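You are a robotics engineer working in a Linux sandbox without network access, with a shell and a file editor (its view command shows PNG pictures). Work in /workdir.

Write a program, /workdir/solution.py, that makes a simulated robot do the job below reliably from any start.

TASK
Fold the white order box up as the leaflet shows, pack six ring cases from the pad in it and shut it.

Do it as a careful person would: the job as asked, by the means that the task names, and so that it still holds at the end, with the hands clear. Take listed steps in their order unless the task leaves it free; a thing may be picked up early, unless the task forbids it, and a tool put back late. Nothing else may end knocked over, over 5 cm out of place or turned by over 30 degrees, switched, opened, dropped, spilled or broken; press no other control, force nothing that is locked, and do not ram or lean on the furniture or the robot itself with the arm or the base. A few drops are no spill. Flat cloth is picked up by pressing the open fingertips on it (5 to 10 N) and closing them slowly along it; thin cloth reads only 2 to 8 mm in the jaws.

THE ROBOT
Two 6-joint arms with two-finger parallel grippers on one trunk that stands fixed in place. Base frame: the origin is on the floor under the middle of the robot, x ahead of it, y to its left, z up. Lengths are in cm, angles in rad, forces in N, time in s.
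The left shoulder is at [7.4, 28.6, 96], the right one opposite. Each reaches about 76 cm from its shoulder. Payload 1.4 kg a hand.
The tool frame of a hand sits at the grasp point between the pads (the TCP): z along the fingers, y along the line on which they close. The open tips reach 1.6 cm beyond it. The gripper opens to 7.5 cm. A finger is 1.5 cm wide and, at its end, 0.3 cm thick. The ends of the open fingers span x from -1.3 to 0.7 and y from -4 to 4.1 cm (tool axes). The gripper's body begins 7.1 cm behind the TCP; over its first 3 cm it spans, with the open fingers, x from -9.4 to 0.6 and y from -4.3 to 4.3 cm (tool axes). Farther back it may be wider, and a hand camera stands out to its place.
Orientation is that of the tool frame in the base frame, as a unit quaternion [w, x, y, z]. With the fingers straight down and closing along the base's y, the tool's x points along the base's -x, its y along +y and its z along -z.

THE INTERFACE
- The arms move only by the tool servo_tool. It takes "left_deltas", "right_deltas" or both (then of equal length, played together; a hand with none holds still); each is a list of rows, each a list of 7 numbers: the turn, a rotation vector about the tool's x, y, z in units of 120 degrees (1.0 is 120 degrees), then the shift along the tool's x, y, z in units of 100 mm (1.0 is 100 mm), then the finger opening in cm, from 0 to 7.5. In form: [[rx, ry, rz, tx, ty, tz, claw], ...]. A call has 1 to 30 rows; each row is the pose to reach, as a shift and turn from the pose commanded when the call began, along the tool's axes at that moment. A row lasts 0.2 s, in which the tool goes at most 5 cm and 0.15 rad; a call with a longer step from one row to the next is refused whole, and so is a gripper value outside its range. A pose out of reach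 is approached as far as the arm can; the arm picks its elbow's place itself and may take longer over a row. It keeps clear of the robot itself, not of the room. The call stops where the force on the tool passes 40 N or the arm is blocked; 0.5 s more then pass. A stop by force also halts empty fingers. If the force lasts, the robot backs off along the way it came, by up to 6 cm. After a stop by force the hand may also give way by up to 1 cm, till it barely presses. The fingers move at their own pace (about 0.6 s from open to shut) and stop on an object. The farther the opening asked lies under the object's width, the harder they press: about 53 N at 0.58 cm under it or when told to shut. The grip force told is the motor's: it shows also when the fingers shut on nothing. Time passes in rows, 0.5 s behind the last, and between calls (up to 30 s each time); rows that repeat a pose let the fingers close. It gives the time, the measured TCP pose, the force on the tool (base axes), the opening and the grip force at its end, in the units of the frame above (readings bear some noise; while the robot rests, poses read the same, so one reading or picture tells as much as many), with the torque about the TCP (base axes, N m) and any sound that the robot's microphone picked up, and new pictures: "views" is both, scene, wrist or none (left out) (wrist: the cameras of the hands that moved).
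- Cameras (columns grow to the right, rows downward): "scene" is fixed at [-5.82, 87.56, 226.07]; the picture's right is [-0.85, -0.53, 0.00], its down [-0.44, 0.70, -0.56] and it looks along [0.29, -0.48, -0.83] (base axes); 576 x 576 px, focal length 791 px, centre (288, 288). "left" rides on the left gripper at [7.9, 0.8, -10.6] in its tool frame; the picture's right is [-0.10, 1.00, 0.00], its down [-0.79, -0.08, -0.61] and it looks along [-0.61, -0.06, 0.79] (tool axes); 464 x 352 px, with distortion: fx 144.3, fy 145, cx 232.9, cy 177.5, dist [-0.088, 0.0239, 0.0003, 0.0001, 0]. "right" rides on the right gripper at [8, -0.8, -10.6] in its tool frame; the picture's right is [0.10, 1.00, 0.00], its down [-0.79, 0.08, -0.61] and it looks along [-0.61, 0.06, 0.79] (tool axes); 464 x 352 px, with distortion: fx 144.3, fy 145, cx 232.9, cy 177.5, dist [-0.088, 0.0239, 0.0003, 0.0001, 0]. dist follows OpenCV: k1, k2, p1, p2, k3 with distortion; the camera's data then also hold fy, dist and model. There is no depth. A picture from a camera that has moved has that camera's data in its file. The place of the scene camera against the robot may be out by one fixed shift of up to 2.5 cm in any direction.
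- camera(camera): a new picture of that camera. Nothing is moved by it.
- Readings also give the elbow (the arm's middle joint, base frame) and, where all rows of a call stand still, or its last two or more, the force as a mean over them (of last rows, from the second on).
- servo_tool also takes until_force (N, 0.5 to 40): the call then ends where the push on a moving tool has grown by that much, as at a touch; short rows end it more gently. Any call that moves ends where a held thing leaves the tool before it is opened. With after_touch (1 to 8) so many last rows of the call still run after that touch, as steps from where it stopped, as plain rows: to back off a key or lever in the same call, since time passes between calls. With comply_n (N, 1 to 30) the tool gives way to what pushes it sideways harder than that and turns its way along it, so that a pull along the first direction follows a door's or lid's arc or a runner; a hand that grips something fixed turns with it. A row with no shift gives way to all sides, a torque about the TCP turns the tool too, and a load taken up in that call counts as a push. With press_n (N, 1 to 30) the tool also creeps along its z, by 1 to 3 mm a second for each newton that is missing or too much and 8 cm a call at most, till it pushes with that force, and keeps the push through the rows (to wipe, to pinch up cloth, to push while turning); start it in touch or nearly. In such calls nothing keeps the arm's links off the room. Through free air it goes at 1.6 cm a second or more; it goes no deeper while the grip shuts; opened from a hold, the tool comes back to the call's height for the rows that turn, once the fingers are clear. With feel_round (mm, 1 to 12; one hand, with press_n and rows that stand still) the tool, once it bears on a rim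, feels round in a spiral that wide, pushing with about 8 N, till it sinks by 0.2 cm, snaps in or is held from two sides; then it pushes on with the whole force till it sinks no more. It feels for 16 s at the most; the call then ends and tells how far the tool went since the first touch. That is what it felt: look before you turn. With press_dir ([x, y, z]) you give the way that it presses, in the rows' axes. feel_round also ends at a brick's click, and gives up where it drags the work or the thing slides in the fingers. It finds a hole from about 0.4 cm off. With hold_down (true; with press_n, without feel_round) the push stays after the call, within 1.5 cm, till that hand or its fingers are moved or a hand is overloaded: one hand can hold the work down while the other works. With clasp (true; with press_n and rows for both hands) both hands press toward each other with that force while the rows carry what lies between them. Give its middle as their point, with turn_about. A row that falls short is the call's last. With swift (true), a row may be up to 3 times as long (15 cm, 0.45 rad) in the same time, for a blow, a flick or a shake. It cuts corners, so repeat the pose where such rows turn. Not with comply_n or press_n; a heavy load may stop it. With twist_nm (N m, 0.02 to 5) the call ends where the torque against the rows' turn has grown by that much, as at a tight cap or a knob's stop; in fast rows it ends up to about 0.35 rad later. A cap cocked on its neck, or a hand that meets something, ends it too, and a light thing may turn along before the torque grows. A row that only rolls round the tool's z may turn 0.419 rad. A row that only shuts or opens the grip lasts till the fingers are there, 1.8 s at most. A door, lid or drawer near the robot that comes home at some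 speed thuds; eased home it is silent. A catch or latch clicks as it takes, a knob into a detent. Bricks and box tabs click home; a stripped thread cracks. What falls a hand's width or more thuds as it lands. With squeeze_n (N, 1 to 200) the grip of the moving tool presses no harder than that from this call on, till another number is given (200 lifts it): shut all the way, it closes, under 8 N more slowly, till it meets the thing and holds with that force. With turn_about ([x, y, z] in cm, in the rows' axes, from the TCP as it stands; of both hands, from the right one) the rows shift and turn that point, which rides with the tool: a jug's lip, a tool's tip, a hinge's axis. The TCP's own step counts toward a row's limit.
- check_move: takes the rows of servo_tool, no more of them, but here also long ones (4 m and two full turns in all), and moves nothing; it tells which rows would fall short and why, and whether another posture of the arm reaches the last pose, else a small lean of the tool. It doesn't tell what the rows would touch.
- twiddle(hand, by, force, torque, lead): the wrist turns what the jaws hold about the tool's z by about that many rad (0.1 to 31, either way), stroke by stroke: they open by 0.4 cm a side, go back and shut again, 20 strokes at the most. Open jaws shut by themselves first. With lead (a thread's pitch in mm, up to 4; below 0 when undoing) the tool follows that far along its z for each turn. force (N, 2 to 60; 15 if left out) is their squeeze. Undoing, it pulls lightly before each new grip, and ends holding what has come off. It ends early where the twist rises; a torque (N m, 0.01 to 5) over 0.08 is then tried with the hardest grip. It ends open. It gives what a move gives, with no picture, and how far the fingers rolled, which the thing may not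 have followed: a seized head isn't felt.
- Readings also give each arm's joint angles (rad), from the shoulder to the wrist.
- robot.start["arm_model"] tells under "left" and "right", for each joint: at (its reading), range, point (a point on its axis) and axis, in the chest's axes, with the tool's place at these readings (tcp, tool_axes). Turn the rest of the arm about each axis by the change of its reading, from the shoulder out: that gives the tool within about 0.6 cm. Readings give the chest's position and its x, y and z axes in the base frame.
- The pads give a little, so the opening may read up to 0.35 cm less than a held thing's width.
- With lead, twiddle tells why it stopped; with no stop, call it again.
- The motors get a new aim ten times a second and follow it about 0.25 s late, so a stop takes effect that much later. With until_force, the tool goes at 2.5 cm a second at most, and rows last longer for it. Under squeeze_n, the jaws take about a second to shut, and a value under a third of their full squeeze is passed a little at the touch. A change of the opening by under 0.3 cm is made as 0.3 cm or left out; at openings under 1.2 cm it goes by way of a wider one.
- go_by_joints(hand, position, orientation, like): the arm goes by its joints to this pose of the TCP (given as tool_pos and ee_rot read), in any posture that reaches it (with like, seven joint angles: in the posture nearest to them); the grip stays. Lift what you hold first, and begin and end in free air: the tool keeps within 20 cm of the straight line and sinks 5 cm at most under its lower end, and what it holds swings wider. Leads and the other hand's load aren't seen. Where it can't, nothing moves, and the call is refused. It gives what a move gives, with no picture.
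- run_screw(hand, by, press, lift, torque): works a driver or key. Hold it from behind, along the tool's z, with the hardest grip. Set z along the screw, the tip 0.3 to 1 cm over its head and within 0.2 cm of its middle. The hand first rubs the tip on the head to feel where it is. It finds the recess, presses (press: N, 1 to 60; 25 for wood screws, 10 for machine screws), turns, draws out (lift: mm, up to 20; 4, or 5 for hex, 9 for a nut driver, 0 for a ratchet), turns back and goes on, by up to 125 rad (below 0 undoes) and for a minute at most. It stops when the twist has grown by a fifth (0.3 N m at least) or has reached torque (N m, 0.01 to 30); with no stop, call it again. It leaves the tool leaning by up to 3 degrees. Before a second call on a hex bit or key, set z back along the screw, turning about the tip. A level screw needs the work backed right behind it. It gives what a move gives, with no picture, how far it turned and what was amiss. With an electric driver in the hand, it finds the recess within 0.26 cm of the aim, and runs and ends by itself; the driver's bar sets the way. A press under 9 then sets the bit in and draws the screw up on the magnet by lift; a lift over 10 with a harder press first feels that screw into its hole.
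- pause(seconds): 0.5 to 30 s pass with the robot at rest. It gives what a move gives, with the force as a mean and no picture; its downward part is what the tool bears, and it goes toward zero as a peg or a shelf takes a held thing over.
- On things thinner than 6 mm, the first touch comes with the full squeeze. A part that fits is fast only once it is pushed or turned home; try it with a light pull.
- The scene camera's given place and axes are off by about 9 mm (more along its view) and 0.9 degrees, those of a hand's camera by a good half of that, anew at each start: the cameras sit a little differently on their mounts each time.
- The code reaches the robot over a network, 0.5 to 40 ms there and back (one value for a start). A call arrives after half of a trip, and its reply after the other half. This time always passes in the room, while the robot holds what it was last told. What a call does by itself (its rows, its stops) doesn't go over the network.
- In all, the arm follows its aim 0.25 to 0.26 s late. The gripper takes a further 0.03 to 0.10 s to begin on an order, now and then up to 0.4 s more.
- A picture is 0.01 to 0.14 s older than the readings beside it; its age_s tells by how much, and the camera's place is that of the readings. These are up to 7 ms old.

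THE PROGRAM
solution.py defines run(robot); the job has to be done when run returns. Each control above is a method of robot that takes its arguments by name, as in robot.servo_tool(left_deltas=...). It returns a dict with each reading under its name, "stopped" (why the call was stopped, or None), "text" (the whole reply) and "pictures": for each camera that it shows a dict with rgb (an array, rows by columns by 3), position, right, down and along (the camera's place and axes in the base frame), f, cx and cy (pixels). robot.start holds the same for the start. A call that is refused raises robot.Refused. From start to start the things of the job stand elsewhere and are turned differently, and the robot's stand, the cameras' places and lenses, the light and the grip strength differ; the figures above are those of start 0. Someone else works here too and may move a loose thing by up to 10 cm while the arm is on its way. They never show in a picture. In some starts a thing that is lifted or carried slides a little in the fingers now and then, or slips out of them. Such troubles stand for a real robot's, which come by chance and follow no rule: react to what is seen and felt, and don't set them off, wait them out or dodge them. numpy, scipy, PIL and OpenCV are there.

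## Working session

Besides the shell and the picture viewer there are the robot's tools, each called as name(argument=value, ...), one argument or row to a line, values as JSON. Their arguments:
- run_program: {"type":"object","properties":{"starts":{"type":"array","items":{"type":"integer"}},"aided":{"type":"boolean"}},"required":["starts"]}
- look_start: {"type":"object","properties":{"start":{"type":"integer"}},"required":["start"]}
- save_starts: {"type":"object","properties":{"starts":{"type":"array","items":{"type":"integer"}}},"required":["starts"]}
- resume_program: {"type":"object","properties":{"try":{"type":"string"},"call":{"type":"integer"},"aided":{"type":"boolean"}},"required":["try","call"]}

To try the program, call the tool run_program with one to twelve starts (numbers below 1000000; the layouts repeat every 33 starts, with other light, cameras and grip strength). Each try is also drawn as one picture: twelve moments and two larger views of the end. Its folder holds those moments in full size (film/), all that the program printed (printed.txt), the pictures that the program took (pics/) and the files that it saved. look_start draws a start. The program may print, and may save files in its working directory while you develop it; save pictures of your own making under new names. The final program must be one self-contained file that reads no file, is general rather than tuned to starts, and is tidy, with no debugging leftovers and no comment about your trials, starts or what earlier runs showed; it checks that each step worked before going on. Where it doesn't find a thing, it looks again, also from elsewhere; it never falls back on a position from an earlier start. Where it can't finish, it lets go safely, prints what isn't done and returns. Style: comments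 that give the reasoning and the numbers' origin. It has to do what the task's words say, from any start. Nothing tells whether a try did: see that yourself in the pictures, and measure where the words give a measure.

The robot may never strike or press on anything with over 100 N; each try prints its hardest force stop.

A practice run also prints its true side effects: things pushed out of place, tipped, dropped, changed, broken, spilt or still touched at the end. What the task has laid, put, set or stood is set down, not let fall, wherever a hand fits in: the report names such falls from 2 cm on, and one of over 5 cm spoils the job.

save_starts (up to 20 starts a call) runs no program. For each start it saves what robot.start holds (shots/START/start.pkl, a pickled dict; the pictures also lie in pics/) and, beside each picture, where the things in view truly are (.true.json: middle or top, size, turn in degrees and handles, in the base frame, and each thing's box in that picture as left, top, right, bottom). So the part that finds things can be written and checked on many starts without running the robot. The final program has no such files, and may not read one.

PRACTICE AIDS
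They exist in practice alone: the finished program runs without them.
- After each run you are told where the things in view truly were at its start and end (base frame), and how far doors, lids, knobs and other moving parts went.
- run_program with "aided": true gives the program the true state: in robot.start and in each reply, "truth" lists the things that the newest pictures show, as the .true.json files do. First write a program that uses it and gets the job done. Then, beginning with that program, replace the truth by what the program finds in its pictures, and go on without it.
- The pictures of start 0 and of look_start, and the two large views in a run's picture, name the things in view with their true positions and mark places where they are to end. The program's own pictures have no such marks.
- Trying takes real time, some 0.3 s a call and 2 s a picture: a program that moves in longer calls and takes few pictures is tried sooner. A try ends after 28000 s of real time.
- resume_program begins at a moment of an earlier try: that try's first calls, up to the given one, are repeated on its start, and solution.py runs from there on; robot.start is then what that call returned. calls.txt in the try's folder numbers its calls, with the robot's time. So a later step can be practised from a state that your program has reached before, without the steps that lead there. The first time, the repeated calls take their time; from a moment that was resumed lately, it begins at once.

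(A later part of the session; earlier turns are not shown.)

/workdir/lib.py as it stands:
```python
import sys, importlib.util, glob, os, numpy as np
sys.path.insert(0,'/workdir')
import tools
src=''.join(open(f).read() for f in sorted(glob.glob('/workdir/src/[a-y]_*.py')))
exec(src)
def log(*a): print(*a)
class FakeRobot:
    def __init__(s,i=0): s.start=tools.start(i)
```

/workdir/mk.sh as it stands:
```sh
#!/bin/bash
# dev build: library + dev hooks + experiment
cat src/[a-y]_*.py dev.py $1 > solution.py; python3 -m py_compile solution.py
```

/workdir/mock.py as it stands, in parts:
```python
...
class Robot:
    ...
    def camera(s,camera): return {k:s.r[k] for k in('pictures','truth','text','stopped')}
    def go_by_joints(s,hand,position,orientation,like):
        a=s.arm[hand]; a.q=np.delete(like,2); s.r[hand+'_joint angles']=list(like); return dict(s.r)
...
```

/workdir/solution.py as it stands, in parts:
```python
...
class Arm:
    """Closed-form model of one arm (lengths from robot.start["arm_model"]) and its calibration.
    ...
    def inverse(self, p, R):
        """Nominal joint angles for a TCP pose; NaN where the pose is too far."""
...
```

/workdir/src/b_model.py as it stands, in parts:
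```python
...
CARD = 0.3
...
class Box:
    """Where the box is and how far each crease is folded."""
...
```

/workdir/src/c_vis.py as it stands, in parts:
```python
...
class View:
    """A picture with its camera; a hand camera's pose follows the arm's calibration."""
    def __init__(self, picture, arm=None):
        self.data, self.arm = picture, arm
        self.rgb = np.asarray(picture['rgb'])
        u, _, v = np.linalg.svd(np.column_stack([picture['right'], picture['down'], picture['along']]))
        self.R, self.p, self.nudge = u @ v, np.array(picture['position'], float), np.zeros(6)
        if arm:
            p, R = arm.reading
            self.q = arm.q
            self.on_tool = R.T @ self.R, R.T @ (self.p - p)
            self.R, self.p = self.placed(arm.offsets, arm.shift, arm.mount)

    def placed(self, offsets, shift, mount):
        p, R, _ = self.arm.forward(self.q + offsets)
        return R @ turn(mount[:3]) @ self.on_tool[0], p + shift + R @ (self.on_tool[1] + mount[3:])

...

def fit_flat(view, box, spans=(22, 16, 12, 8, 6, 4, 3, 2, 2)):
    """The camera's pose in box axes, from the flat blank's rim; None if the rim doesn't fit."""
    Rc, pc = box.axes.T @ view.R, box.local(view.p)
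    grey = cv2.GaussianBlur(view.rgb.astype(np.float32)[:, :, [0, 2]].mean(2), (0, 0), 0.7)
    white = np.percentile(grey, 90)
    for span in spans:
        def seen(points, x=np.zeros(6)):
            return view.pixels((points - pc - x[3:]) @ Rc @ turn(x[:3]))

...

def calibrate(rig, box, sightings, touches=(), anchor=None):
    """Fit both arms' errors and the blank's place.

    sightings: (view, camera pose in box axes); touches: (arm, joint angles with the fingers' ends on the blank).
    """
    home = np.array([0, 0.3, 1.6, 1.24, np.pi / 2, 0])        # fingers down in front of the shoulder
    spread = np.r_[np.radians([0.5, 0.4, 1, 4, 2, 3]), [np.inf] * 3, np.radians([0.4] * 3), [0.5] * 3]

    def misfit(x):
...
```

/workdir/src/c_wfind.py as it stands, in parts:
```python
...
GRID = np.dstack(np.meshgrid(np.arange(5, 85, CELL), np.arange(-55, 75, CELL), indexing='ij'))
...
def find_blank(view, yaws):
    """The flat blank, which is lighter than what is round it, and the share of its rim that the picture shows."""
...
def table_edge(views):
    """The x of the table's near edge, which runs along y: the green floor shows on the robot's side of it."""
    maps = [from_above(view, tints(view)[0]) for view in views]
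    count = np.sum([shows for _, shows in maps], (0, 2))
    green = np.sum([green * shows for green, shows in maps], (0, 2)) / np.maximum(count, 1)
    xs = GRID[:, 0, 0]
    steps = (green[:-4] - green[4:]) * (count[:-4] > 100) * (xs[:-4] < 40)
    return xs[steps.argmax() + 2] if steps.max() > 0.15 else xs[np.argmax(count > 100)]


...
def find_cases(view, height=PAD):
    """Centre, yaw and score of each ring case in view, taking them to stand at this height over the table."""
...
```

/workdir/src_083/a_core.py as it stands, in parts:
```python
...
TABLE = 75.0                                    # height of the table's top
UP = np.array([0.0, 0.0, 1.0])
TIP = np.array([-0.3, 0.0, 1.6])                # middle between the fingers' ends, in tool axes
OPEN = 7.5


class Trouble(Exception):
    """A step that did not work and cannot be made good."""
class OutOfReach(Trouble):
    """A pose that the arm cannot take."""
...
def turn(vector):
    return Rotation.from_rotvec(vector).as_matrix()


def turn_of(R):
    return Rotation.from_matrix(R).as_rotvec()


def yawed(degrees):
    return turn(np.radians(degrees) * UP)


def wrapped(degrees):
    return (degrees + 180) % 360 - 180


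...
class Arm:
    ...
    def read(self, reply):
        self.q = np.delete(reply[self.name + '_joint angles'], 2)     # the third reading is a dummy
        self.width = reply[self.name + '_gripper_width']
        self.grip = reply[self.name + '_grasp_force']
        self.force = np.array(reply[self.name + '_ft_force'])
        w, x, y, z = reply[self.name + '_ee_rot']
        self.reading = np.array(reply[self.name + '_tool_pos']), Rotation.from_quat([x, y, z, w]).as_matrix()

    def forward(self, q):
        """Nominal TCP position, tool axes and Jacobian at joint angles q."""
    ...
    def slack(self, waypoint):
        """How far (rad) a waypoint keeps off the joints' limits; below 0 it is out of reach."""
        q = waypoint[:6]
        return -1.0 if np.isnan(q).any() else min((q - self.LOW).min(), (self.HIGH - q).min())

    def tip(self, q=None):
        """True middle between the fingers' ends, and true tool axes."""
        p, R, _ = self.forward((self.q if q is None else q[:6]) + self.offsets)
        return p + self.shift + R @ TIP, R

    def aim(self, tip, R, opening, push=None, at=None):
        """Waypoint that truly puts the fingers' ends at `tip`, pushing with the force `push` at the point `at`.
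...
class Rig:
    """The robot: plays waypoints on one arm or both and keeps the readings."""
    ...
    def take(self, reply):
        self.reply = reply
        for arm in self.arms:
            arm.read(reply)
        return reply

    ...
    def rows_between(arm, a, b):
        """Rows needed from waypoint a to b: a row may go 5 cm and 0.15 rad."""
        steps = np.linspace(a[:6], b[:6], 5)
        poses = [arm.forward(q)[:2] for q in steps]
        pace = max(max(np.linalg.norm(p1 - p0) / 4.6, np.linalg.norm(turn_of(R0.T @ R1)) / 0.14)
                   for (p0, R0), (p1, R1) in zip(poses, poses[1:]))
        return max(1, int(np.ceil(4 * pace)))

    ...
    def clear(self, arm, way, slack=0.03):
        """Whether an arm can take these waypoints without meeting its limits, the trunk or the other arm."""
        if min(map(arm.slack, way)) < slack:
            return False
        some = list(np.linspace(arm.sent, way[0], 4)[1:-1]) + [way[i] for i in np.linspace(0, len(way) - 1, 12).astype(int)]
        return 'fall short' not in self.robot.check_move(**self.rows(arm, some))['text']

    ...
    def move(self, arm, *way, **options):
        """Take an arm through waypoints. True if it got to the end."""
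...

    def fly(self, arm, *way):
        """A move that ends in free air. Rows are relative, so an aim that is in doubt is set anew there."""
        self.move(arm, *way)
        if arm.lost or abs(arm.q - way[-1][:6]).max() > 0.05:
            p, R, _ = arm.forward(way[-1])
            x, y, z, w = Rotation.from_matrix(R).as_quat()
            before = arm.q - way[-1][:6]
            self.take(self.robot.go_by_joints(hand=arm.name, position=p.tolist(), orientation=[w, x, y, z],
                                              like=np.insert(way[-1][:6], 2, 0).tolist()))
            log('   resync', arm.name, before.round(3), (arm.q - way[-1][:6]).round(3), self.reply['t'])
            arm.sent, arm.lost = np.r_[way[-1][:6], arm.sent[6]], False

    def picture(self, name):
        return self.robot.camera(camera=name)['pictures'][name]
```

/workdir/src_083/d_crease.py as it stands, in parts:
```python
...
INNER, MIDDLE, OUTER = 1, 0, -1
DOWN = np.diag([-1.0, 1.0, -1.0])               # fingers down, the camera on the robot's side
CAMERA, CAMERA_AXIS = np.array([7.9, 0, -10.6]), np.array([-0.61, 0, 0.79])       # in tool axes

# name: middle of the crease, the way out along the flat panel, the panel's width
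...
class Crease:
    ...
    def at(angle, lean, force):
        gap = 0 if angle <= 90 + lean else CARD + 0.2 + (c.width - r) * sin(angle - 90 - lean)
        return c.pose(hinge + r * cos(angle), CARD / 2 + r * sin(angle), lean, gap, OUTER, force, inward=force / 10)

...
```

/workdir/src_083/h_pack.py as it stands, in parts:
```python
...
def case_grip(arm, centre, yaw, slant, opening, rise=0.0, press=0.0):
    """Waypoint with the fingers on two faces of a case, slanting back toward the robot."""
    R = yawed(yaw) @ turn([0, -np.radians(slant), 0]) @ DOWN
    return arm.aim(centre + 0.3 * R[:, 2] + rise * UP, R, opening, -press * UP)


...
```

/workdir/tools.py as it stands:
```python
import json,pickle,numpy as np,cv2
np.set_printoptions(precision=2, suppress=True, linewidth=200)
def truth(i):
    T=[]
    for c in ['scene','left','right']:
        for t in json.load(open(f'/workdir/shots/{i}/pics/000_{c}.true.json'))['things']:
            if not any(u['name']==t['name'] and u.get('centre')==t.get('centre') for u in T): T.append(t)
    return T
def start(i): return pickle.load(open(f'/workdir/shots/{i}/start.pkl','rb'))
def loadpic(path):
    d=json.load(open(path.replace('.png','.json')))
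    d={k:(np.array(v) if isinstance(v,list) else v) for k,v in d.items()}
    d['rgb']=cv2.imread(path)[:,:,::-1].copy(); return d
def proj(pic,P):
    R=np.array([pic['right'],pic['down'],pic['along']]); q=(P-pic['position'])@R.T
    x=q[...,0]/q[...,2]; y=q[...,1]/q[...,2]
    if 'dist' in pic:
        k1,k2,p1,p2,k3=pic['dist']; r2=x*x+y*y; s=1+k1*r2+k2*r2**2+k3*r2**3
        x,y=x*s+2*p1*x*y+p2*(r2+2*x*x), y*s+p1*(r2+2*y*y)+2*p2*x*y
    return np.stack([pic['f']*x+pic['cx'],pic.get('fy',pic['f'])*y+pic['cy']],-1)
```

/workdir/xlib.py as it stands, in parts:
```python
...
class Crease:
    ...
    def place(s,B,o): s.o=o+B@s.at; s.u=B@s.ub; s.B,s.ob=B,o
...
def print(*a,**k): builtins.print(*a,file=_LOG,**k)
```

```bash
cd /workdir && python3 - <<'EOF'
import re
def sub(fn,a,b):
    s=open(fn).read(); assert s.count(a)==1,(fn,a,s.count(a)); open(fn,'w').write(s.replace(a,b))
# ---- core
sub('src/a_core.py','''OPEN = 7.5

''','''OPEN = 7.5
DOWN = np.diag([-1.0, 1.0, -1.0])               # fingers down, the camera on the robot's side

''')
sub('src/a_core.py','''    def tip(self, q=None):''','''    def facing(self, point, pitch=0.0):
        """Tool axes for an unbent wrist at this point, the fingers pitched outward from straight down."""
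        return yawed(np.degrees(np.arctan2(*(point - self.root)[1::-1]))) @ turn([0, -np.radians(pitch), 0]) @ DOWN

    def tip(self, q=None):''')
s=open('src/a_core.py').read()
i=s.index('    def fly(self, arm, *way):')
s=s[:i]+'''    def fly(self, arm, *way):
        """A move that ends in free air. Rows are relative, so an aim that is in doubt is set anew there."""
        self.move(arm, *way)
        if arm.lost or abs(arm.q - way[-1][:6]).max() > 0.05:
            p, R, _ = arm.forward(way[-1])
            x, y, z, w = Rotation.from_matrix(R).as_quat()
            try:
                self.take(self.robot.go_by_joints(hand=arm.name, position=p.tolist(), orientation=[w, x, y, z],
                                                  like=np.insert(way[-1][:6], 2, 0).tolist()))
            except self.robot.Refused as refusal:
                log('   REFUSED', str(refusal)[:200])
                raise OutOfReach(f'the {arm.name} hand cannot get there') from refusal
            log('   resync', arm.name, (arm.q - way[-1][:6]).round(3), self.reply['t'])
            arm.sent, arm.lost = np.r_[way[-1][:6], arm.sent[6]], False

    def travel(self, arm, goal):
        """Go from one place in free air to another, raised where the way by the joints would sag."""
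        lowest, way = min(arm.tip(arm.sent)[0][2], arm.tip(goal)[0][2]), []
        for w in np.linspace(arm.sent, goal, 2 + self.rows_between(arm, arm.sent, goal) // 4)[1:-1]:
            tip, R = arm.tip(w)
            raised = arm.aim(tip + max(0, lowest - tip[2]) * UP, R, w[6])
            way += [raised if arm.slack(raised) > 0 else w]
        self.fly(arm, *way, goal)

    def park(self, arm):
        """Take a hand up and out of the other's way."""
        goal = arm.aim(np.array([28, -38.0 * arm.side, 100]), DOWN, OPEN)
        if abs(goal - arm.sent).max() > 0.01:
            self.travel(arm, goal)

    def first_clear(self, arm, ways, slack=0.03):
        """The first of some lists of waypoints that the arm can take, or None."""
        return next((way for way in ways if self.clear(arm, way, slack)), None)

    def picture(self, name):
        return self.robot.camera(camera=name)['pictures'][name]
'''
open('src/a_core.py','w').write(s)

# ---- vis
sub('src/c_vis.py','''            self.R, self.p = self.placed(arm.offsets, arm.shift, arm.mount)

''','''            self.settle()

    def settle(self):
        self.R, self.p = self.placed(self.arm.offsets, self.arm.shift, self.arm.mount)

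''')
s=open('src/c_vis.py').read()
i=s.index('def calibrate(')
s=s[:i]+'''def calibrate(rig, box, sightings, touches):
    """Fit both arms' errors and the blank's place. Gives the misfits, in units of what is usual.

    sightings: (view, camera pose in box axes); touches: (arm, joint angles with the fingers' ends on the blank).
    """
    home = np.array([0, 0.3, 1.6, 1.24, np.pi / 2, 0])        # fingers down in front of the shoulder
    spread = np.r_[np.radians([0.5, 0.4, 1, 4, 2, 3]), [np.inf] * 3, np.radians([0.4] * 3), [0.5] * 3]

    def misfit(x):
        guess, r = Box(*x[30:]), []
        for view, (Rc, pc) in sightings:
            own = x[:15] if view.arm is rig.left else x[15:30]
            R, p = view.placed(own[:6], own[6:9], own[9:])
            r += [turn_of(R @ (guess.axes @ Rc).T) / np.radians(0.25), (p - guess.at(*pc)) / 0.1]
        for arm, q in touches:
            own = x[:15] if arm is rig.left else x[15:30]
            p, R, _ = arm.forward(q + own[:6])
            lowest = (p + own[6:9] + R @ TIP)[2] - 0.7 * abs(R[2, 0])      # the fingers' ends are 1.4 cm wide
            r += [[(lowest - TABLE - CARD) / (0.03 + 0.2 * abs(R[2, 0]))]]
        for arm, own in zip(rig.arms, (x[:15], x[15:30])):
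            # The readings are within some millimetres at the fingers, however far the hand is turned.
            r += [own / spread, (arm.forward(home + own[:6])[0] + own[6:9] - arm.forward(home)[0]) / 0.4]
        return np.concatenate(r)

    x = np.concatenate([np.r_[arm.offsets, arm.shift, arm.mount] for arm in rig.arms] + [[box.x, box.y, box.yaw]])
    fit = least_squares(misfit, x, loss='soft_l1', f_scale=1.5, x_scale='jac', max_nfev=15)
    for arm, own in zip(rig.arms, (fit.x[:15], fit.x[15:30])):
        arm.offsets, arm.shift, arm.mount = own[:6], own[6:9], own[9:]
    box.x, box.y, box.yaw = fit.x[30:]
    return abs(fit.fun)
'''
s=s.replace("spans=(22, 16, 12, 8, 6, 4, 3, 2, 2)","spans=(16, 12, 8, 6, 4, 3, 2, 2)")
open('src/c_vis.py','w').write(s)

sub('src/c_wfind.py','''    xs = GRID[:, 0, 0]
    steps = (green[:-4] - green[4:]) * (count[:-4] > 100) * (xs[:-4] < 40)
    return xs[steps.argmax() + 2] if steps.max() > 0.15 else xs[np.argmax(count > 100)]
''','''    xs = GRID[:, 0, 0]
    steps = (green[:-2] - green[2:]) * (count[:-2] > 100) * (xs[:-2] < 40)
    return xs[steps.argmax() + 1] if steps.max() > 0.1 else xs[np.argmax(count > 100)]
''')
sub('src/d_crease.py','''DOWN = np.diag([-1.0, 1.0, -1.0])               # fingers down, the camera on the robot's side
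CAMERA, CAMERA_AXIS = np.array([7.9, 0, -10.6]), np.array([-0.61, 0, 0.79])       # in tool axes
''','')
EOF
rm src/e_survey.py; cat > src/c_xsurvey.py <<'EOF'


# -------------------------------------------------------------------------------------------- survey

CAMERA, CAMERA_AXIS = np.array([7.9, 0, -10.6]), np.array([-0.61, 0, 0.79])       # in tool axes


def above(arm, point, opening=OPEN):
    """Waypoints with the fingers' ends at a point, ever more pitched. The camera sees what lies under them."""
    return ([arm.aim(point, arm.facing(point, pitch), opening)] for pitch in range(0, 60, 10))


def overviews(rig, arm, places):
    """Views down on these places on the table, from as many of them as the arm can get over."""
    for x, y in places:
        way = rig.first_clear(arm, above(arm, np.array([x, y, TABLE + 19])))
        if way:
            rig.travel(arm, way[0])
            yield View(rig.picture(arm.name), arm)


def locate_blank(rig):
    """The blank's rough place: from the scene camera, or else from a hand's camera at several places."""
    def views():
        yield View(rig.picture('scene'))
        for arm in rig.arms:
            yield from overviews(rig, arm, [(42, y * arm.side) for y in (-35, -15, 5)])
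            rig.park(arm)

    for view in views():
        box, share = find_blank(view, np.arange(-180, 180, 2.5))
        if share > (0.7 if view.arm else 0.6):
            return box
    raise Trouble('the flat box is not to be seen')


def survey_poses(arm, box, count):
    """Waypoints that show the blank from as different wrist postures as the arm allows."""
    options, middle = [], box.at(0, 3)
    for y, distance, heading, pitch, slant in product((-13, -3, 7), (26, 31, 36), (-80, -40, 0, 40, 80),
                                                      (-15, 0, 20), (-20, 0, 20)):
        target = middle + [-3, y, 0]
        R = arm.facing(target, pitch) @ turn(np.radians([slant, 0, 0])) @ yawed(heading)
        tip = target - R @ (distance * CAMERA_AXIS + CAMERA - TIP)
        x, y, z = tip - middle                  # low over the blank, or on the robot's side of it
        if 8 < z < 20 and tip[0] > 29 and x < 8 and y < 17 and arm.slack(arm.aim(tip, R, OPEN)) > 0.1:
            options.append(arm.aim(tip, R, OPEN))
    if not options:
        raise OutOfReach(f'the box is out of the {arm.name} hand\'s reach')
    options = np.array(options)
    chosen = [np.argmin(abs(options[:, 4:6] - [np.pi / 2, 0]).sum(1))]
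    while len(chosen) < count:
        apart = np.linalg.norm((options[:, None, :6] - options[chosen, :6]) * [1, 1, 1, 1.5, 1.5, 0.6], axis=2)
        chosen.append(np.argmax(apart.min(1)))
    return sorted(options[chosen], key=lambda w: w[5])


def touch_blank(rig, arm, box, edge):
    """Press the shut fingers on the blank, which shows their true height. Gives the joint angles there."""
    def way(spot, pitch):
        R = arm.facing(spot, pitch)
        return ([arm.aim(spot + z * UP, R, 0) for z in (8, 3, 1.5, 0.8, 0.3)] +
                [arm.aim(spot, R, 0, -f * UP) for f in (0, 4, 8, 10, 10)])

    spots = [box.at(X, Y, CARD) for X, Y in product((-7, 0, 7), (-16.5, -11, -4, 4, 17, 25))]
    spots = sorted((p for p in spots if p[0] > edge + 3), key=lambda p: abs(np.linalg.norm(p - arm.root) - 42))
    down = rig.first_clear(arm, (way(spot, pitch) for pitch in (0, 15, 30) for spot in spots[:4]))
    if not down:
        return []
    rig.travel(arm, down[0])
    touches = [(arm, arm.q)] if rig.move(arm, *down[1:]) else []
    rig.fly(arm, *down[3::-1])
    return touches


def survey(rig):
    """Find the flat blank and the table's edge, and calibrate both arms on the blank, whose shape is known.

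    The hands stand some degrees off their readings, and the card is to be pinched to a millimetre.
    """
    for _ in range(3):
        for arm in rig.arms:
            rig.park(arm)
        box, sightings, touches, views = locate_blank(rig), [], [], []
        for arm in rig.arms[::-1]:
            rig.park(arm)
            views += [View(rig.picture(arm.name), arm)]
            for w in survey_poses(arm, box, 7):
                if rig.clear(arm, [w]):
                    rig.travel(arm, w)
                    views += [View(rig.picture(arm.name), arm)]
                    found = fit_flat(views[-1], find_blank(views[-1], box.yaw + np.arange(-10, 11, 2.5))[0])
                    sightings += [(views[-1], found)] if found else []
            calibrate(rig, box, sightings, touches)
            for view in views:
                view.settle()
            edge = table_edge(views)
            touches += touch_blank(rig, arm, box, edge)
            if arm is rig.right:
                rig.park(arm)
        misfits = calibrate(rig, box, sightings, touches)
        log('survey', [sum(view.arm is arm for view, _ in sightings) for arm in rig.arms], len(touches), np.percentile(misfits, [50, 90, 100]), 'edge', edge)
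        keep('survey', views, box)
        # Large misfits mean that the blank was moved in between.
        if all(sum(view.arm is arm for view, _ in sightings) >= 4 for arm in rig.arms) and misfits.max() < 8:
            return box, edge
    raise Trouble('the arms could not be calibrated on the flat box')
EOF
cat > dev.py <<'EOF'


# ---- dev hooks
import pickle, os, glob
np.set_printoptions(precision=2, suppress=True, linewidth=200)
_LOG = open('log.txt', 'w', buffering=1)
def log(*a): print(*[round(float(v), 2) if isinstance(v, (float, np.floating)) else v for v in a], file=_LOG)
TRUE = {'box': None, 'seen': set(), 'cases': [], 'off': np.zeros(3)}
def note_truth(reply):
    if not reply.get('truth'): return
    box = TRUE['box'] = TRUE['box'] or Box(0, 0, 0); TRUE['seen'] = set(); TRUE['cases'] = []
    for t in reply['truth']:
        n = t['name']
        if n == 'white order box': box.x, box.y, box.yaw = *t['centre'][:2], t['yaw']; TRUE['tilt'] = t.get('tilt', 0)
        elif n.startswith('white order box ') and 'now' in t: box.angles[n[16:]] = t['now']; TRUE['seen'].add(n[16:])
        elif n == 'ring case': TRUE['cases'].append((np.array(t['centre']), t['yaw'], t.get('tilt', 0)))
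def short(n): return ''.join(w[0] for w in n.split())
def brief(box): return ' '.join('%s=%.0f' % (short(n), a) for n, a in box.angles.items() if abs(a) > 1.5)
def why(rig):
    return ' | '.join(l for l in rig.reply['text'].split('\n') if 'stopped' in l or 'reach' in l)[:170]
class Spy:
    """passes calls on, notes the truth, counts calls"""
    def __init__(s, robot): s.r = robot; s.start = robot.start; s.Refused = robot.Refused; s.n = 0; note_truth(robot.start)
    def __getattr__(s, name):
        def call(**k):
            s.n += 1; r = getattr(s.r, name)(**k); note_truth(r); return r
        return call
KEPT = []
def keep(tag, views, box):
    import copy
    KEPT.append((tag, [(v.data, v.R, v.p, v.nudge.copy(), v.arm and v.arm.name) for v in views], box and (box.x, box.y, box.yaw, dict(box.angles)),
                 TRUE['box'] and (TRUE['box'].x, TRUE['box'].y, TRUE['box'].yaw, dict(TRUE['box'].angles)), set(TRUE['seen']), list(TRUE['cases'])))
    with open('kept.pkl', 'ab') as f: pickle.dump(KEPT.pop(), f)
def state_key(rig):
    return '%.2f_%.2f' % tuple(rig.robot.start['pictures']['scene']['position'][:2])
EOF
cat > exp35.py <<'EOF'

def run(robot):
    robot = Spy(robot); rig = Rig(robot)
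    box, edge = survey(rig)
    T = TRUE['box']; log('box', box.x - T.x, box.y - T.y, wrapped(box.yaw - T.yaw), 't', rig.reply['t'], robot.n)
    for arm in rig.arms: log(arm.name, np.degrees(arm.offsets), arm.shift, np.degrees(arm.mount[:3]), arm.mount[3:])
    rig.park(rig.left)
    views = []
    for v in overviews(rig, rig.right, [(48, -12), (48, -27)]):
        keep('pad', [v], box); cases = find_cases(v); log('cases', len(cases))
    R = rig.right
    for centre, yaw, _ in sorted(cases, key=lambda c: c[0][0])[::2]:
        yaw = (yaw + 45) % 90 - 45
        for slant in (20, 25, 30, 35, 40):
            w = case_grip(R, centre, yaw, slant, 6.2, 8)
            if R.slack(w) > 0.03:
                rig.travel(R, w); keep('case', [View(rig.picture('right'), R)], box); break
    pickle.dump((state_key(rig), [(a.offsets, a.shift, a.mount) for a in rig.arms], {'edge': edge, 'box': (box.x, box.y, box.yaw)}), open('state.pkl', 'wb'))
EOF
sed -i '/^CASE, CASE_HEIGHT, PAD = /d' src/h_pack.py; sed -i "s/^def log(\*a): print(\*a)/def log(*a): print(*a)\ndef keep(*a): pass/" lib.py
./mk.sh exp35.py && python3 - <<'EOF'
exec(open('/workdir/lib.py').read())
for i in range(33):
    rig=Rig(FakeRobot(i)); b=next(t for t in tools.truth(i) if t['name']=='white order box'); box=Box(*b['centre'][:2],b['yaw'])
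    print(i,[np.ptp(np.array(survey_poses(a,box,7))[:,3:6],axis=0).round(1).tolist() for a in rig.arms],end='; ')
EOF
```

```text
0 [[1.0, 0.9, 3.9], [0.8, 0.9, 3.7]]; 1 [[1.0, 0.7, 3.8], [0.7, 0.9, 3.4]]; 2 [[1.0, 0.8, 3.8], [0.3, 0.9, 3.2]]; 3 [[0.8, 0.9, 3.9], [0.6, 0.9, 3.7]]; 4 [[1.0, 0.8, 3.8], [0.9, 0.9, 3.2]]; 5 [[0.9, 0.8, 3.1], [0.8, 0.9, 3.2]]; 6 [[1.0, 0.8, 3.4], [0.5, 0.8, 3.1]]; 7 [[1.0, 0.8, 3.7], [0.9, 0.9, 3.2]]; 8 [[1.0, 0.8, 3.3], [1.0, 0.8, 3.2]]; 9 [[1.0, 0.8, 3.2], [0.9, 0.9, 3.2]]; 10 [[1.0, 0.8, 3.8], [0.6, 0.8, 3.4]]; 11 [[1.0, 0.7, 3.8], [0.9, 0.9, 3.4]]; 12 [[0.9, 0.9, 3.8], [0.8, 0.9, 3.8]]; 13 [[1.0, 0.9, 3.8], [0.6, 0.9, 3.9]]; 14 [[1.0, 0.8, 3.8], [0.2, 0.8, 1.6]]; 15 [[1.0, 0.8, 3.9], [0.4, 0.8, 2.9]]; 16 [[1.0, 0.8, 3.9], [0.6, 0.9, 3.3]]; 17 [[0.9, 0.9, 3.8], [0.9, 0.9, 3.8]]; 18 [[0.9, 0.8, 3.9], [0.8, 0.8, 3.3]]; 19 [[1.0, 0.7, 3.6], [0.6, 0.8, 2.9]]; 20 [[1.0, 0.7, 3.8], [0.8, 0.9, 3.4]]; 21 [[1.0, 0.8, 3.8], [0.6, 0.9, 3.2]]; 22 [[1.0, 0.8, 3.7], [0.8, 0.8, 2.6]]; 23 [[1.0, 0.9, 3.5], [0.9, 0.8, 3.2]]; 24 [[0.9, 0.7, 3.1], [0.9, 0.5, 0.9]]; 25 [[1.0, 0.8, 3.4], [1.0, 0.9, 3.2]]; 26 [[1.0, 0.8, 3.8], [0.6, 0.9, 3.4]]; 27 [[1.0, 0.7, 3.8], [0.5, 0.9, 3.7]]; 28 [[1.0, 0.9, 3.8], [0.9, 0.9, 3.4]]; 29 [[0.9, 0.7, 3.8], [0.5, 0.8, 2.9]]; 30 [[0.9, 0.7, 3.9], [0.8, 0.8, 3.3]]; 31 [[1.0, 0.8, 3.4], [0.8, 0.8, 2.6]]; 32 [[1.0, 0.6, 3.8], [0.8, 0.8, 2.9]]; 
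```

```bash
cd /workdir && python3 - <<'EOF'
def sub(fn,a,b):
    s=open(fn).read(); assert s.count(a)==1,(fn,a,s.count(a)); open(fn,'w').write(s.replace(a,b))
sub('src/c_xsurvey.py','''    options, middle = [], box.at(0, 3)
''','''    options, middle = [], box.at(0, 3)
    middle += [max(0, 41 - middle[0]), min(0, arm.root[1] + 45 - middle[1]), 0]      # toward where the arm is free
''')
EOF
./mk.sh exp35.py && python3 - <<'EOF'
exec(open('/workdir/lib.py').read())
for i in (2,14,15,24,29,22):
    rig=Rig(FakeRobot(i)); b=next(t for t in tools.truth(i) if t['name']=='white order box'); box=Box(*b['centre'][:2],b['yaw'])
    print(i,[np.ptp(np.array(survey_poses(a,box,7))[:,3:6],axis=0).round(1).tolist() for a in rig.arms],end='; ')
EOF
cat > mock.py <<'EOF'
"""kinematic mock with a crude renderer: python3 mock.py START -> catches python errors"""
import sys, os, copy, numpy as np, importlib.util
sys.path.insert(0,'/workdir')
import tools
from scipy.spatial.transform import Rotation as Rot
os.makedirs('/workdir/tmp/mock',exist_ok=True); os.chdir('/workdir/tmp/mock')
spec=importlib.util.spec_from_file_location('sol','/workdir/solution.py'); S=importlib.util.module_from_spec(spec); spec.loader.exec_module(S)
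class Refused(Exception): pass
class Robot:
    Refused=Refused
    def __init__(s,i):
        s.start=tools.start(i); s.start['truth']=tools.truth(i); s.r=dict(s.start); s.arm={h:S.Arm(h,s.start) for h in('left','right')}
        s.r['stopped']=None; s.r['text']=''; s.calls=0; s.pics=0; s.checks=0
    def set(s,h,q):
        a=s.arm[h]; a.q=q; p,R,_=a.forward(q); s.r[h+'_joint angles']=list(np.insert(q,2,0)); s.r[h+'_tool_pos']=list(p); q=Rot.from_matrix(R).as_quat(); s.r[h+'_ee_rot']=[q[3],*q[:3]]
    def servo_tool(s,**k):
        s.calls+=1; n=0
        for h in('left','right'):
            if h+'_deltas' in k:
                a=s.arm[h]; p0,R0,_=a.forward(a.q); rows=np.array(k[h+'_deltas']); assert 1<=len(rows)<=30 and np.isfinite(rows).all(); n=len(rows)
                pl,Rl=p0,R0
                for r in rows:
                    p=p0+R0@r[3:6]*10; R=R0@S.turn(r[:3]*np.radians(120))
                    assert np.linalg.norm(p-pl)<=5 and np.linalg.norm(S.turn_of(Rl.T@R))<=.15,'step'
                    pl,Rl=p,R
                s.set(h,a.inverse(p,R)); s.r[h+'_gripper_width']=r[6]
                if 'HOOK' in dir(S): S.HOOK(s,h,rows)
        s.r['t']=round(s.r['t']+n*.2+.5,1)
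        return dict(s.r)
    def camera(s,camera): s.pics+=1; return {k:s.r[k] for k in('pictures','truth','text','stopped')}
    def go_by_joints(s,hand,position,orientation,like):
        s.set(hand,np.delete(like,2)); return dict(s.r)
    def check_move(s,**k):
        import coll
        s.checks+=1
        for h in('left','right'):
            if h+'_deltas' in k:
                a=s.arm[h]; o='left' if h=='right' else 'right'; p0,R0,_=a.forward(a.q); assert len(k[h+'_deltas'])<=30
                for r in np.array(k[h+'_deltas']):
                    q=a.inverse(p0+R0@r[3:6]*10,R0@S.turn(r[:3]*np.radians(120)))
                    g,b=coll.gap(a,np.r_[q,r[6]],s.arm[o],np.r_[s.arm[o].q,s.r[o+'_gripper_width']])
                    if g<0 or b<0:
                        if 'V' in os.environ: print('short',h,round(g,1),round(b,1))
                        return {**s.r,'text':'would fall short'}
        return dict(s.r)
    def pause(s,seconds): return dict(s.r)
if __name__=='__main__':
  for i in map(int,sys.argv[1:]):
    R=Robot(i); S.run(R); print(i,'calls',R.calls,'t',R.r['t'])
EOF
python3 mock.py 11 2>&1 | tail -5; cat tmp/mock/log.txt
```

```text
2 [[1.0, 0.8, 3.8], [0.6, 0.9, 3.6]]; 14 [[1.0, 0.8, 3.8], [0.8, 0.9, 3.8]]; 15 [[1.0, 0.8, 3.9], [0.8, 0.5, 3.5]]; 24 [[1.0, 0.8, 3.8], [0.9, 0.9, 3.2]]; 29 [[0.9, 0.7, 3.8], [0.9, 0.9, 3.8]]; 22 [[1.0, 0.7, 3.8], [0.9, 0.9, 3.2]];     box, edge = survey(rig)
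                ~~~~~~^^^^^
  File "/workdir/solution.py", line 855, in survey
    raise Trouble('the arms could not be calibrated on the flat box')
sol.Trouble: the arms could not be calibrated on the flat box
survey [7, 7] 2 [ 0.61  3.19 52.63] edge 28.0
survey [7, 7] 2 [ 0.6   4.53 17.18] edge 28.0
survey [7, 7] 2 [ 0.68  4.93 10.21] edge 28.0
```

run_program(
  starts=[33,34,39,41,43,46,47,50,52,53,57,62],
  aided=true,
)

```text
start 33: the program ran to its end; ended at 74 s after 71 calls; force stops 0; side effects: none; picture: runs/085_start33/film.png
truly, at the start (base frame, cm): white order box middle [51.7, 14.9, 75.1], turned 22.0 degrees; ring case middle [52.5, -34.9, 76.9], turned 126.0 degrees; white order box inside top [51.6, 15.0, 75.3], turned 22.0 degrees; ring case middle [59.0, -29.5, 76.9], turned 134.0 degrees; ring case middle [65.6, -24.1, 76.9], turned 132.0 degrees; ring case middle [60.5, -17.9, 76.9], turned 125.0 degrees; ring case middle [47.4, -28.7, 76.9], turned 133.0 degrees; ring case middle [54.0, -23.3, 76.9], turned 130.0 degrees; white order box left side middle [40.0, 10.2, 75.1], turned to 0.0 degrees (shut 90.0, open 0.0); white order box left front ear middle [44.0, 0.2, 75.1], turned to -0.0 degrees (shut 90.0, open 0.0); white order box left back ear middle [36.0, 20.0, 75.1], turned to 0.0 degrees (shut 90.0, open 0.0); white order box left lid wing middle [33.1, 30.1, 75.1], turned to 0.0 degrees (shut 90.0, open 0.0); white order box front wall middle [55.6, 5.0, 75.1], turned to -0.0 degrees (shut 90.0, open 0.0); white order box wall top middle [56.7, 2.4, 75.1], turned to 0.0 degrees (shut 90.0, open 0.0); white order box back wall middle [47.7, 24.7, 75.1], turned to -0.0 degrees (shut 90.0, open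 0.0); pink mould half middle [47.5, -45.0, 75.8], turned -84.0 degrees
truly, at the end (base frame, cm): white order box middle [51.7, 14.9, 75.2], turned 22.0 degrees; white order box inside top [51.6, 15.0, 75.3], turned 22.0 degrees; ring case middle [59.0, -29.5, 76.9], turned 134.0 degrees; ring case middle [65.6, -24.1, 76.9], turned 132.0 degrees; ring case middle [60.5, -17.9, 76.9], turned 125.0 degrees; ring case middle [47.4, -28.7, 76.9], turned 133.0 degrees; ring case middle [54.0, -23.3, 76.9], turned 130.0 degrees; pad middle [56.5, -26.4, 75.3], turned 129.0 degrees; yellow mould half middle [60.5, -45.0, 75.8], turned -95.0 degrees; white order box left lid wing middle [33.1, 30.1, 75.2], turned to 0.0 degrees (shut 90.0, open 0.0); white order box inner wall middle [57.7, -0.1, 75.2], turned to 0.0 degrees (shut 90.0, open 0.0); white order box lid flap middle [40.3, 43.1, 75.2], turned to 0.1 degrees (shut 90.0, open 0.0); white order box lid middle [43.9, 34.1, 75.1], turned to 0.0 degrees (shut 90.0, open 0.0); white order box wall top middle [56.7, 2.4, 75.2], turned to -0.0 degrees (shut 90.0, open 0.0); white order box left back ear middle [36.0, 20.0, 75.2], turned to 0.0 degrees (shut 90.0, open 0.0); white order box front wall middle [55.6, 5.0, 75.2], turned to -0.0 degrees (shut 90.0, open 0.0)
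truly, parts that move: white order box left side turns from 90 (shut) to 0 (open) degrees: 0 at the start, 0 to 0 on the way, 0 at the end; white order box left front ear turns from 90 (shut) to 0 (open) degrees: -0 at the start, -0 to -0 on the way, 0 at the end; white order box left back ear turns from 90 (shut) to 0 (open) degrees: 0 at the start, 0 to 0 on the way, 0 at the end; white order box left lid wing turns from 90 (shut) to 0 (open) degrees: 0 at the start, 0 to 0 on the way, 0 at the end; white order box front wall turns from 90 (shut) to 0 (open) degrees: -0 at the start, -0 to -0 on the way, -0 at the end; white order box wall top turns from 90 (shut) to 0 (open) degrees: 0 at the start, 0 to 0 on the way, -0 at the end; white order box back wall turns from 90 (shut) to 0 (open) degrees: -0 at the start, -0 to -0 on the way, 0 at the end; white order box lid flap turns from 90 (shut) to 0 (open) degrees: 0 at the start, 0 to 0.1 on the way, 0.1 at the end

start 34: the program crashed; ended at 183 s after 171 calls; force stops 0; side effects: none; picture: runs/085_start34/film.png
truly, at the start (base frame, cm): white order box middle [43.7, 18.3, 75.1], turned -11.0 degrees; ring case middle [41.9, -8.9, 76.9], turned -24.0 degrees; white order box inside top [43.7, 18.5, 75.3], turned -11.0 degrees; ring case middle [30.9, -12.7, 76.9], turned -23.0 degrees; ring case middle [26.9, -20.2, 76.9], turned -25.0 degrees; ring case middle [34.0, -23.9, 76.9], turned -32.0 degrees; ring case middle [37.9, -16.4, 76.9], turned -27.0 degrees; ring case middle [34.8, -5.2, 76.9], turned -31.0 degrees; white order box left front ear middle [29.3, 10.2, 75.1], turned to -0.0 degrees (shut 90.0, open 0.0); pad middle [34.4, -14.6, 75.3], turned -28.0 degrees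; white order box left side middle [31.3, 20.7, 75.1], turned to 0.0 degrees (shut 90.0, open 0.0); white order box front wall middle [41.7, 7.9, 75.1], turned to -0.0 degrees (shut 90.0, open 0.0); white order box wall top middle [41.2, 5.1, 75.1], turned to 0.0 degrees (shut 90.0, open 0.0); pink mould half middle [32.5, -35.0, 75.8], turned -84.0 degrees; white order box inner wall middle [40.6, 2.5, 75.1], turned to 0.0 degrees (shut 90.0, open 0.0); yellow mould half middle [45.5, -35.0, 75.8], turned -95.0 degrees
truly, at the end (base frame, cm): white order box middle [43.7, 18.3, 75.2], turned -11.0 degrees; ring case middle [41.9, -8.9, 76.9], turned -24.0 degrees; white order box inside top [43.7, 18.5, 75.3], turned -11.0 degrees; ring case middle [30.9, -12.7, 76.9], turned -23.0 degrees; ring case middle [26.9, -20.2, 76.9], turned -25.0 degrees; ring case middle [34.0, -23.9, 76.9], turned -32.0 degrees; ring case middle [37.9, -16.4, 76.9], turned -27.0 degrees; ring case middle [34.8, -5.2, 76.9], turned -31.0 degrees; white order box left front ear middle [29.3, 10.2, 75.2], turned to 0.0 degrees (shut 90.0, open 0.0); white order box front wall middle [41.7, 7.9, 75.1], turned to 0.0 degrees (shut 90.0, open 0.0); white order box wall top middle [41.1, 5.1, 75.2], turned to 0.1 degrees (shut 90.0, open 0.0); white order box inner wall middle [40.6, 2.5, 75.2], turned to 0.1 degrees (shut 90.0, open 0.0); white order box left side middle [31.3, 20.7, 75.2], turned to 0.0 degrees (shut 90.0, open 0.0); white order box right front ear middle [54.0, 5.4, 75.2], turned to 0.0 degrees (shut 90.0, open 0.0); white order box left back ear middle [33.4, 31.1, 75.2], turned to 0.0 degrees (shut 90.0, open 0.0); white order box back wall middle [45.7, 28.7, 75.2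], turned to -0.0 degrees (shut 90.0, open 0.0)
truly, parts that move: white order box left front ear turns from 90 (shut) to 0 (open) degrees: -0 at the start, -0 to -0 on the way, 0 at the end; white order box left side turns from 90 (shut) to 0 (open) degrees: 0 at the start, 0 to 0 on the way, 0 at the end; white order box front wall turns from 90 (shut) to 0 (open) degrees: -0 at the start, -0 to -0 on the way, 0 at the end; white order box wall top turns from 90 (shut) to 0 (open) degrees: 0 at the start, -0.1 to 0.1 on the way, 0.1 at the end; white order box inner wall turns from 90 (shut) to 0 (open) degrees: 0 at the start, 0 to 0.1 on the way, 0.1 at the end; white order box left back ear turns from 90 (shut) to 0 (open) degrees: 0 at the start, 0 to 0 on the way, 0 at the end; white order box left lid wing turns from 90 (shut) to 0 (open) degrees: 0 at the start, 0 to 0 on the way, 0 at the end; white order box lid turns from 90 (shut) to 0 (open) degrees: -0 at the start, -0 to -0 on the way, 0 at the end
Traceback (most recent call last):
  File "solution.py", line 1406, in run
    box, edge = survey(rig)
                ~~~~~~^^^^^
  File "solution.py", line 855, in survey
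    raise Trouble('the arms could not be calibrated on the flat box')
<run_path>.Trouble: the arms could not be calibrated on the flat box

start 39: the program ran to its end; ended at 78 s after 72 calls; force stops 0; side effects: none; picture: runs/085_start39/film.png
truly, at the start (base frame, cm): white order box middle [43.8, 23.0, 75.1], turned -12.0 degrees; ring case middle [35.3, -8.8, 76.9], turned 77.0 degrees; white order box inside top [43.8, 23.2, 75.3], turned -12.0 degrees; ring case middle [36.6, -0.9, 76.9], turned 84.0 degrees; ring case middle [45.0, -2.3, 76.9], turned 81.0 degrees; ring case middle [52.0, -11.6, 76.9], turned 83.0 degrees; ring case middle [53.3, -3.7, 76.9], turned 76.0 degrees; ring case middle [43.6, -10.2, 76.9], turned 85.0 degrees; white order box left side middle [31.4, 25.5, 75.1], turned to 0.0 degrees (shut 90.0, open 0.0); white order box left front ear middle [29.3, 15.0, 75.1], turned to -0.0 degrees (shut 90.0, open 0.0); white order box front wall middle [41.6, 12.6, 75.1], turned to -0.0 degrees (shut 90.0, open 0.0); white order box wall top middle [41.1, 9.9, 75.1], turned to 0.0 degrees (shut 90.0, open 0.0); white order box inner wall middle [40.5, 7.2, 75.1], turned to 0.0 degrees (shut 90.0, open 0.0); pad middle [44.3, -6.2, 75.3], turned 80.0 degrees; white order box left back ear middle [33.5, 35.9, 75.1], turned to 0.0 degrees (shut 90.0, open 0.0); pink mould half middle [32.5, -30.0, 75.8], turned -84.0 degrees
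truly, at the end (base frame, cm): white order box middle [43.8, 23.0, 75.2], turned -12.0 degrees; ring case middle [35.3, -8.8, 76.9], turned 77.0 degrees; white order box inside top [43.8, 23.2, 75.3], turned -12.0 degrees; ring case middle [36.6, -0.9, 76.9], turned 84.0 degrees; ring case middle [45.0, -2.3, 76.9], turned 81.0 degrees; ring case middle [52.0, -11.6, 76.9], turned 83.0 degrees; ring case middle [53.3, -3.7, 76.9], turned 76.0 degrees; ring case middle [43.6, -10.2, 76.9], turned 85.0 degrees; pad middle [44.3, -6.2, 75.3], turned 80.0 degrees; yellow mould half middle [45.5, -30.0, 75.8], turned -95.0 degrees; white order box inner wall middle [40.5, 7.2, 75.2], turned to 0.0 degrees (shut 90.0, open 0.0); white order box right front ear middle [54.0, 10.0, 75.2], turned to -0.0 degrees (shut 90.0, open 0.0); white order box wall top middle [41.1, 9.9, 75.2], turned to -0.0 degrees (shut 90.0, open 0.0); white order box left back ear middle [33.5, 35.9, 75.2], turned to 0.0 degrees (shut 90.0, open 0.0); white order box front wall middle [41.6, 12.6, 75.2], turned to 0.0 degrees (shut 90.0, open 0.0); pink mould half middle [32.5, -30.0, 75.8], turned -84.0 degrees
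truly, parts that move: white order box left side turns from 90 (shut) to 0 (open) degrees: 0 at the start, 0 to 0 on the way, 0 at the end; white order box left front ear turns from 90 (shut) to 0 (open) degrees: -0 at the start, -0 to -0 on the way, 0 at the end; white order box front wall turns from 90 (shut) to 0 (open) degrees: -0 at the start, -0 to -0 on the way, 0 at the end; white order box wall top turns from 90 (shut) to 0 (open) degrees: 0 at the start, 0 to 0 on the way, -0 at the end; white order box inner wall turns from 90 (shut) to 0 (open) degrees: 0 at the start, 0 to 0 on the way, 0 at the end; white order box left back ear turns from 90 (shut) to 0 (open) degrees: 0 at the start, 0 to 0 on the way, 0 at the end; white order box left lid wing turns from 90 (shut) to 0 (open) degrees: 0 at the start, 0 to 0.1 on the way, 0.1 at the end; white order box back wall turns from 90 (shut) to 0 (open) degrees: -0 at the start, -0.1 to -0 on the way, -0.1 at the end

start 41: the program ran to its end; ended at 67 s after 69 calls; force stops 0; side effects: none; picture: runs/085_start41/film.png
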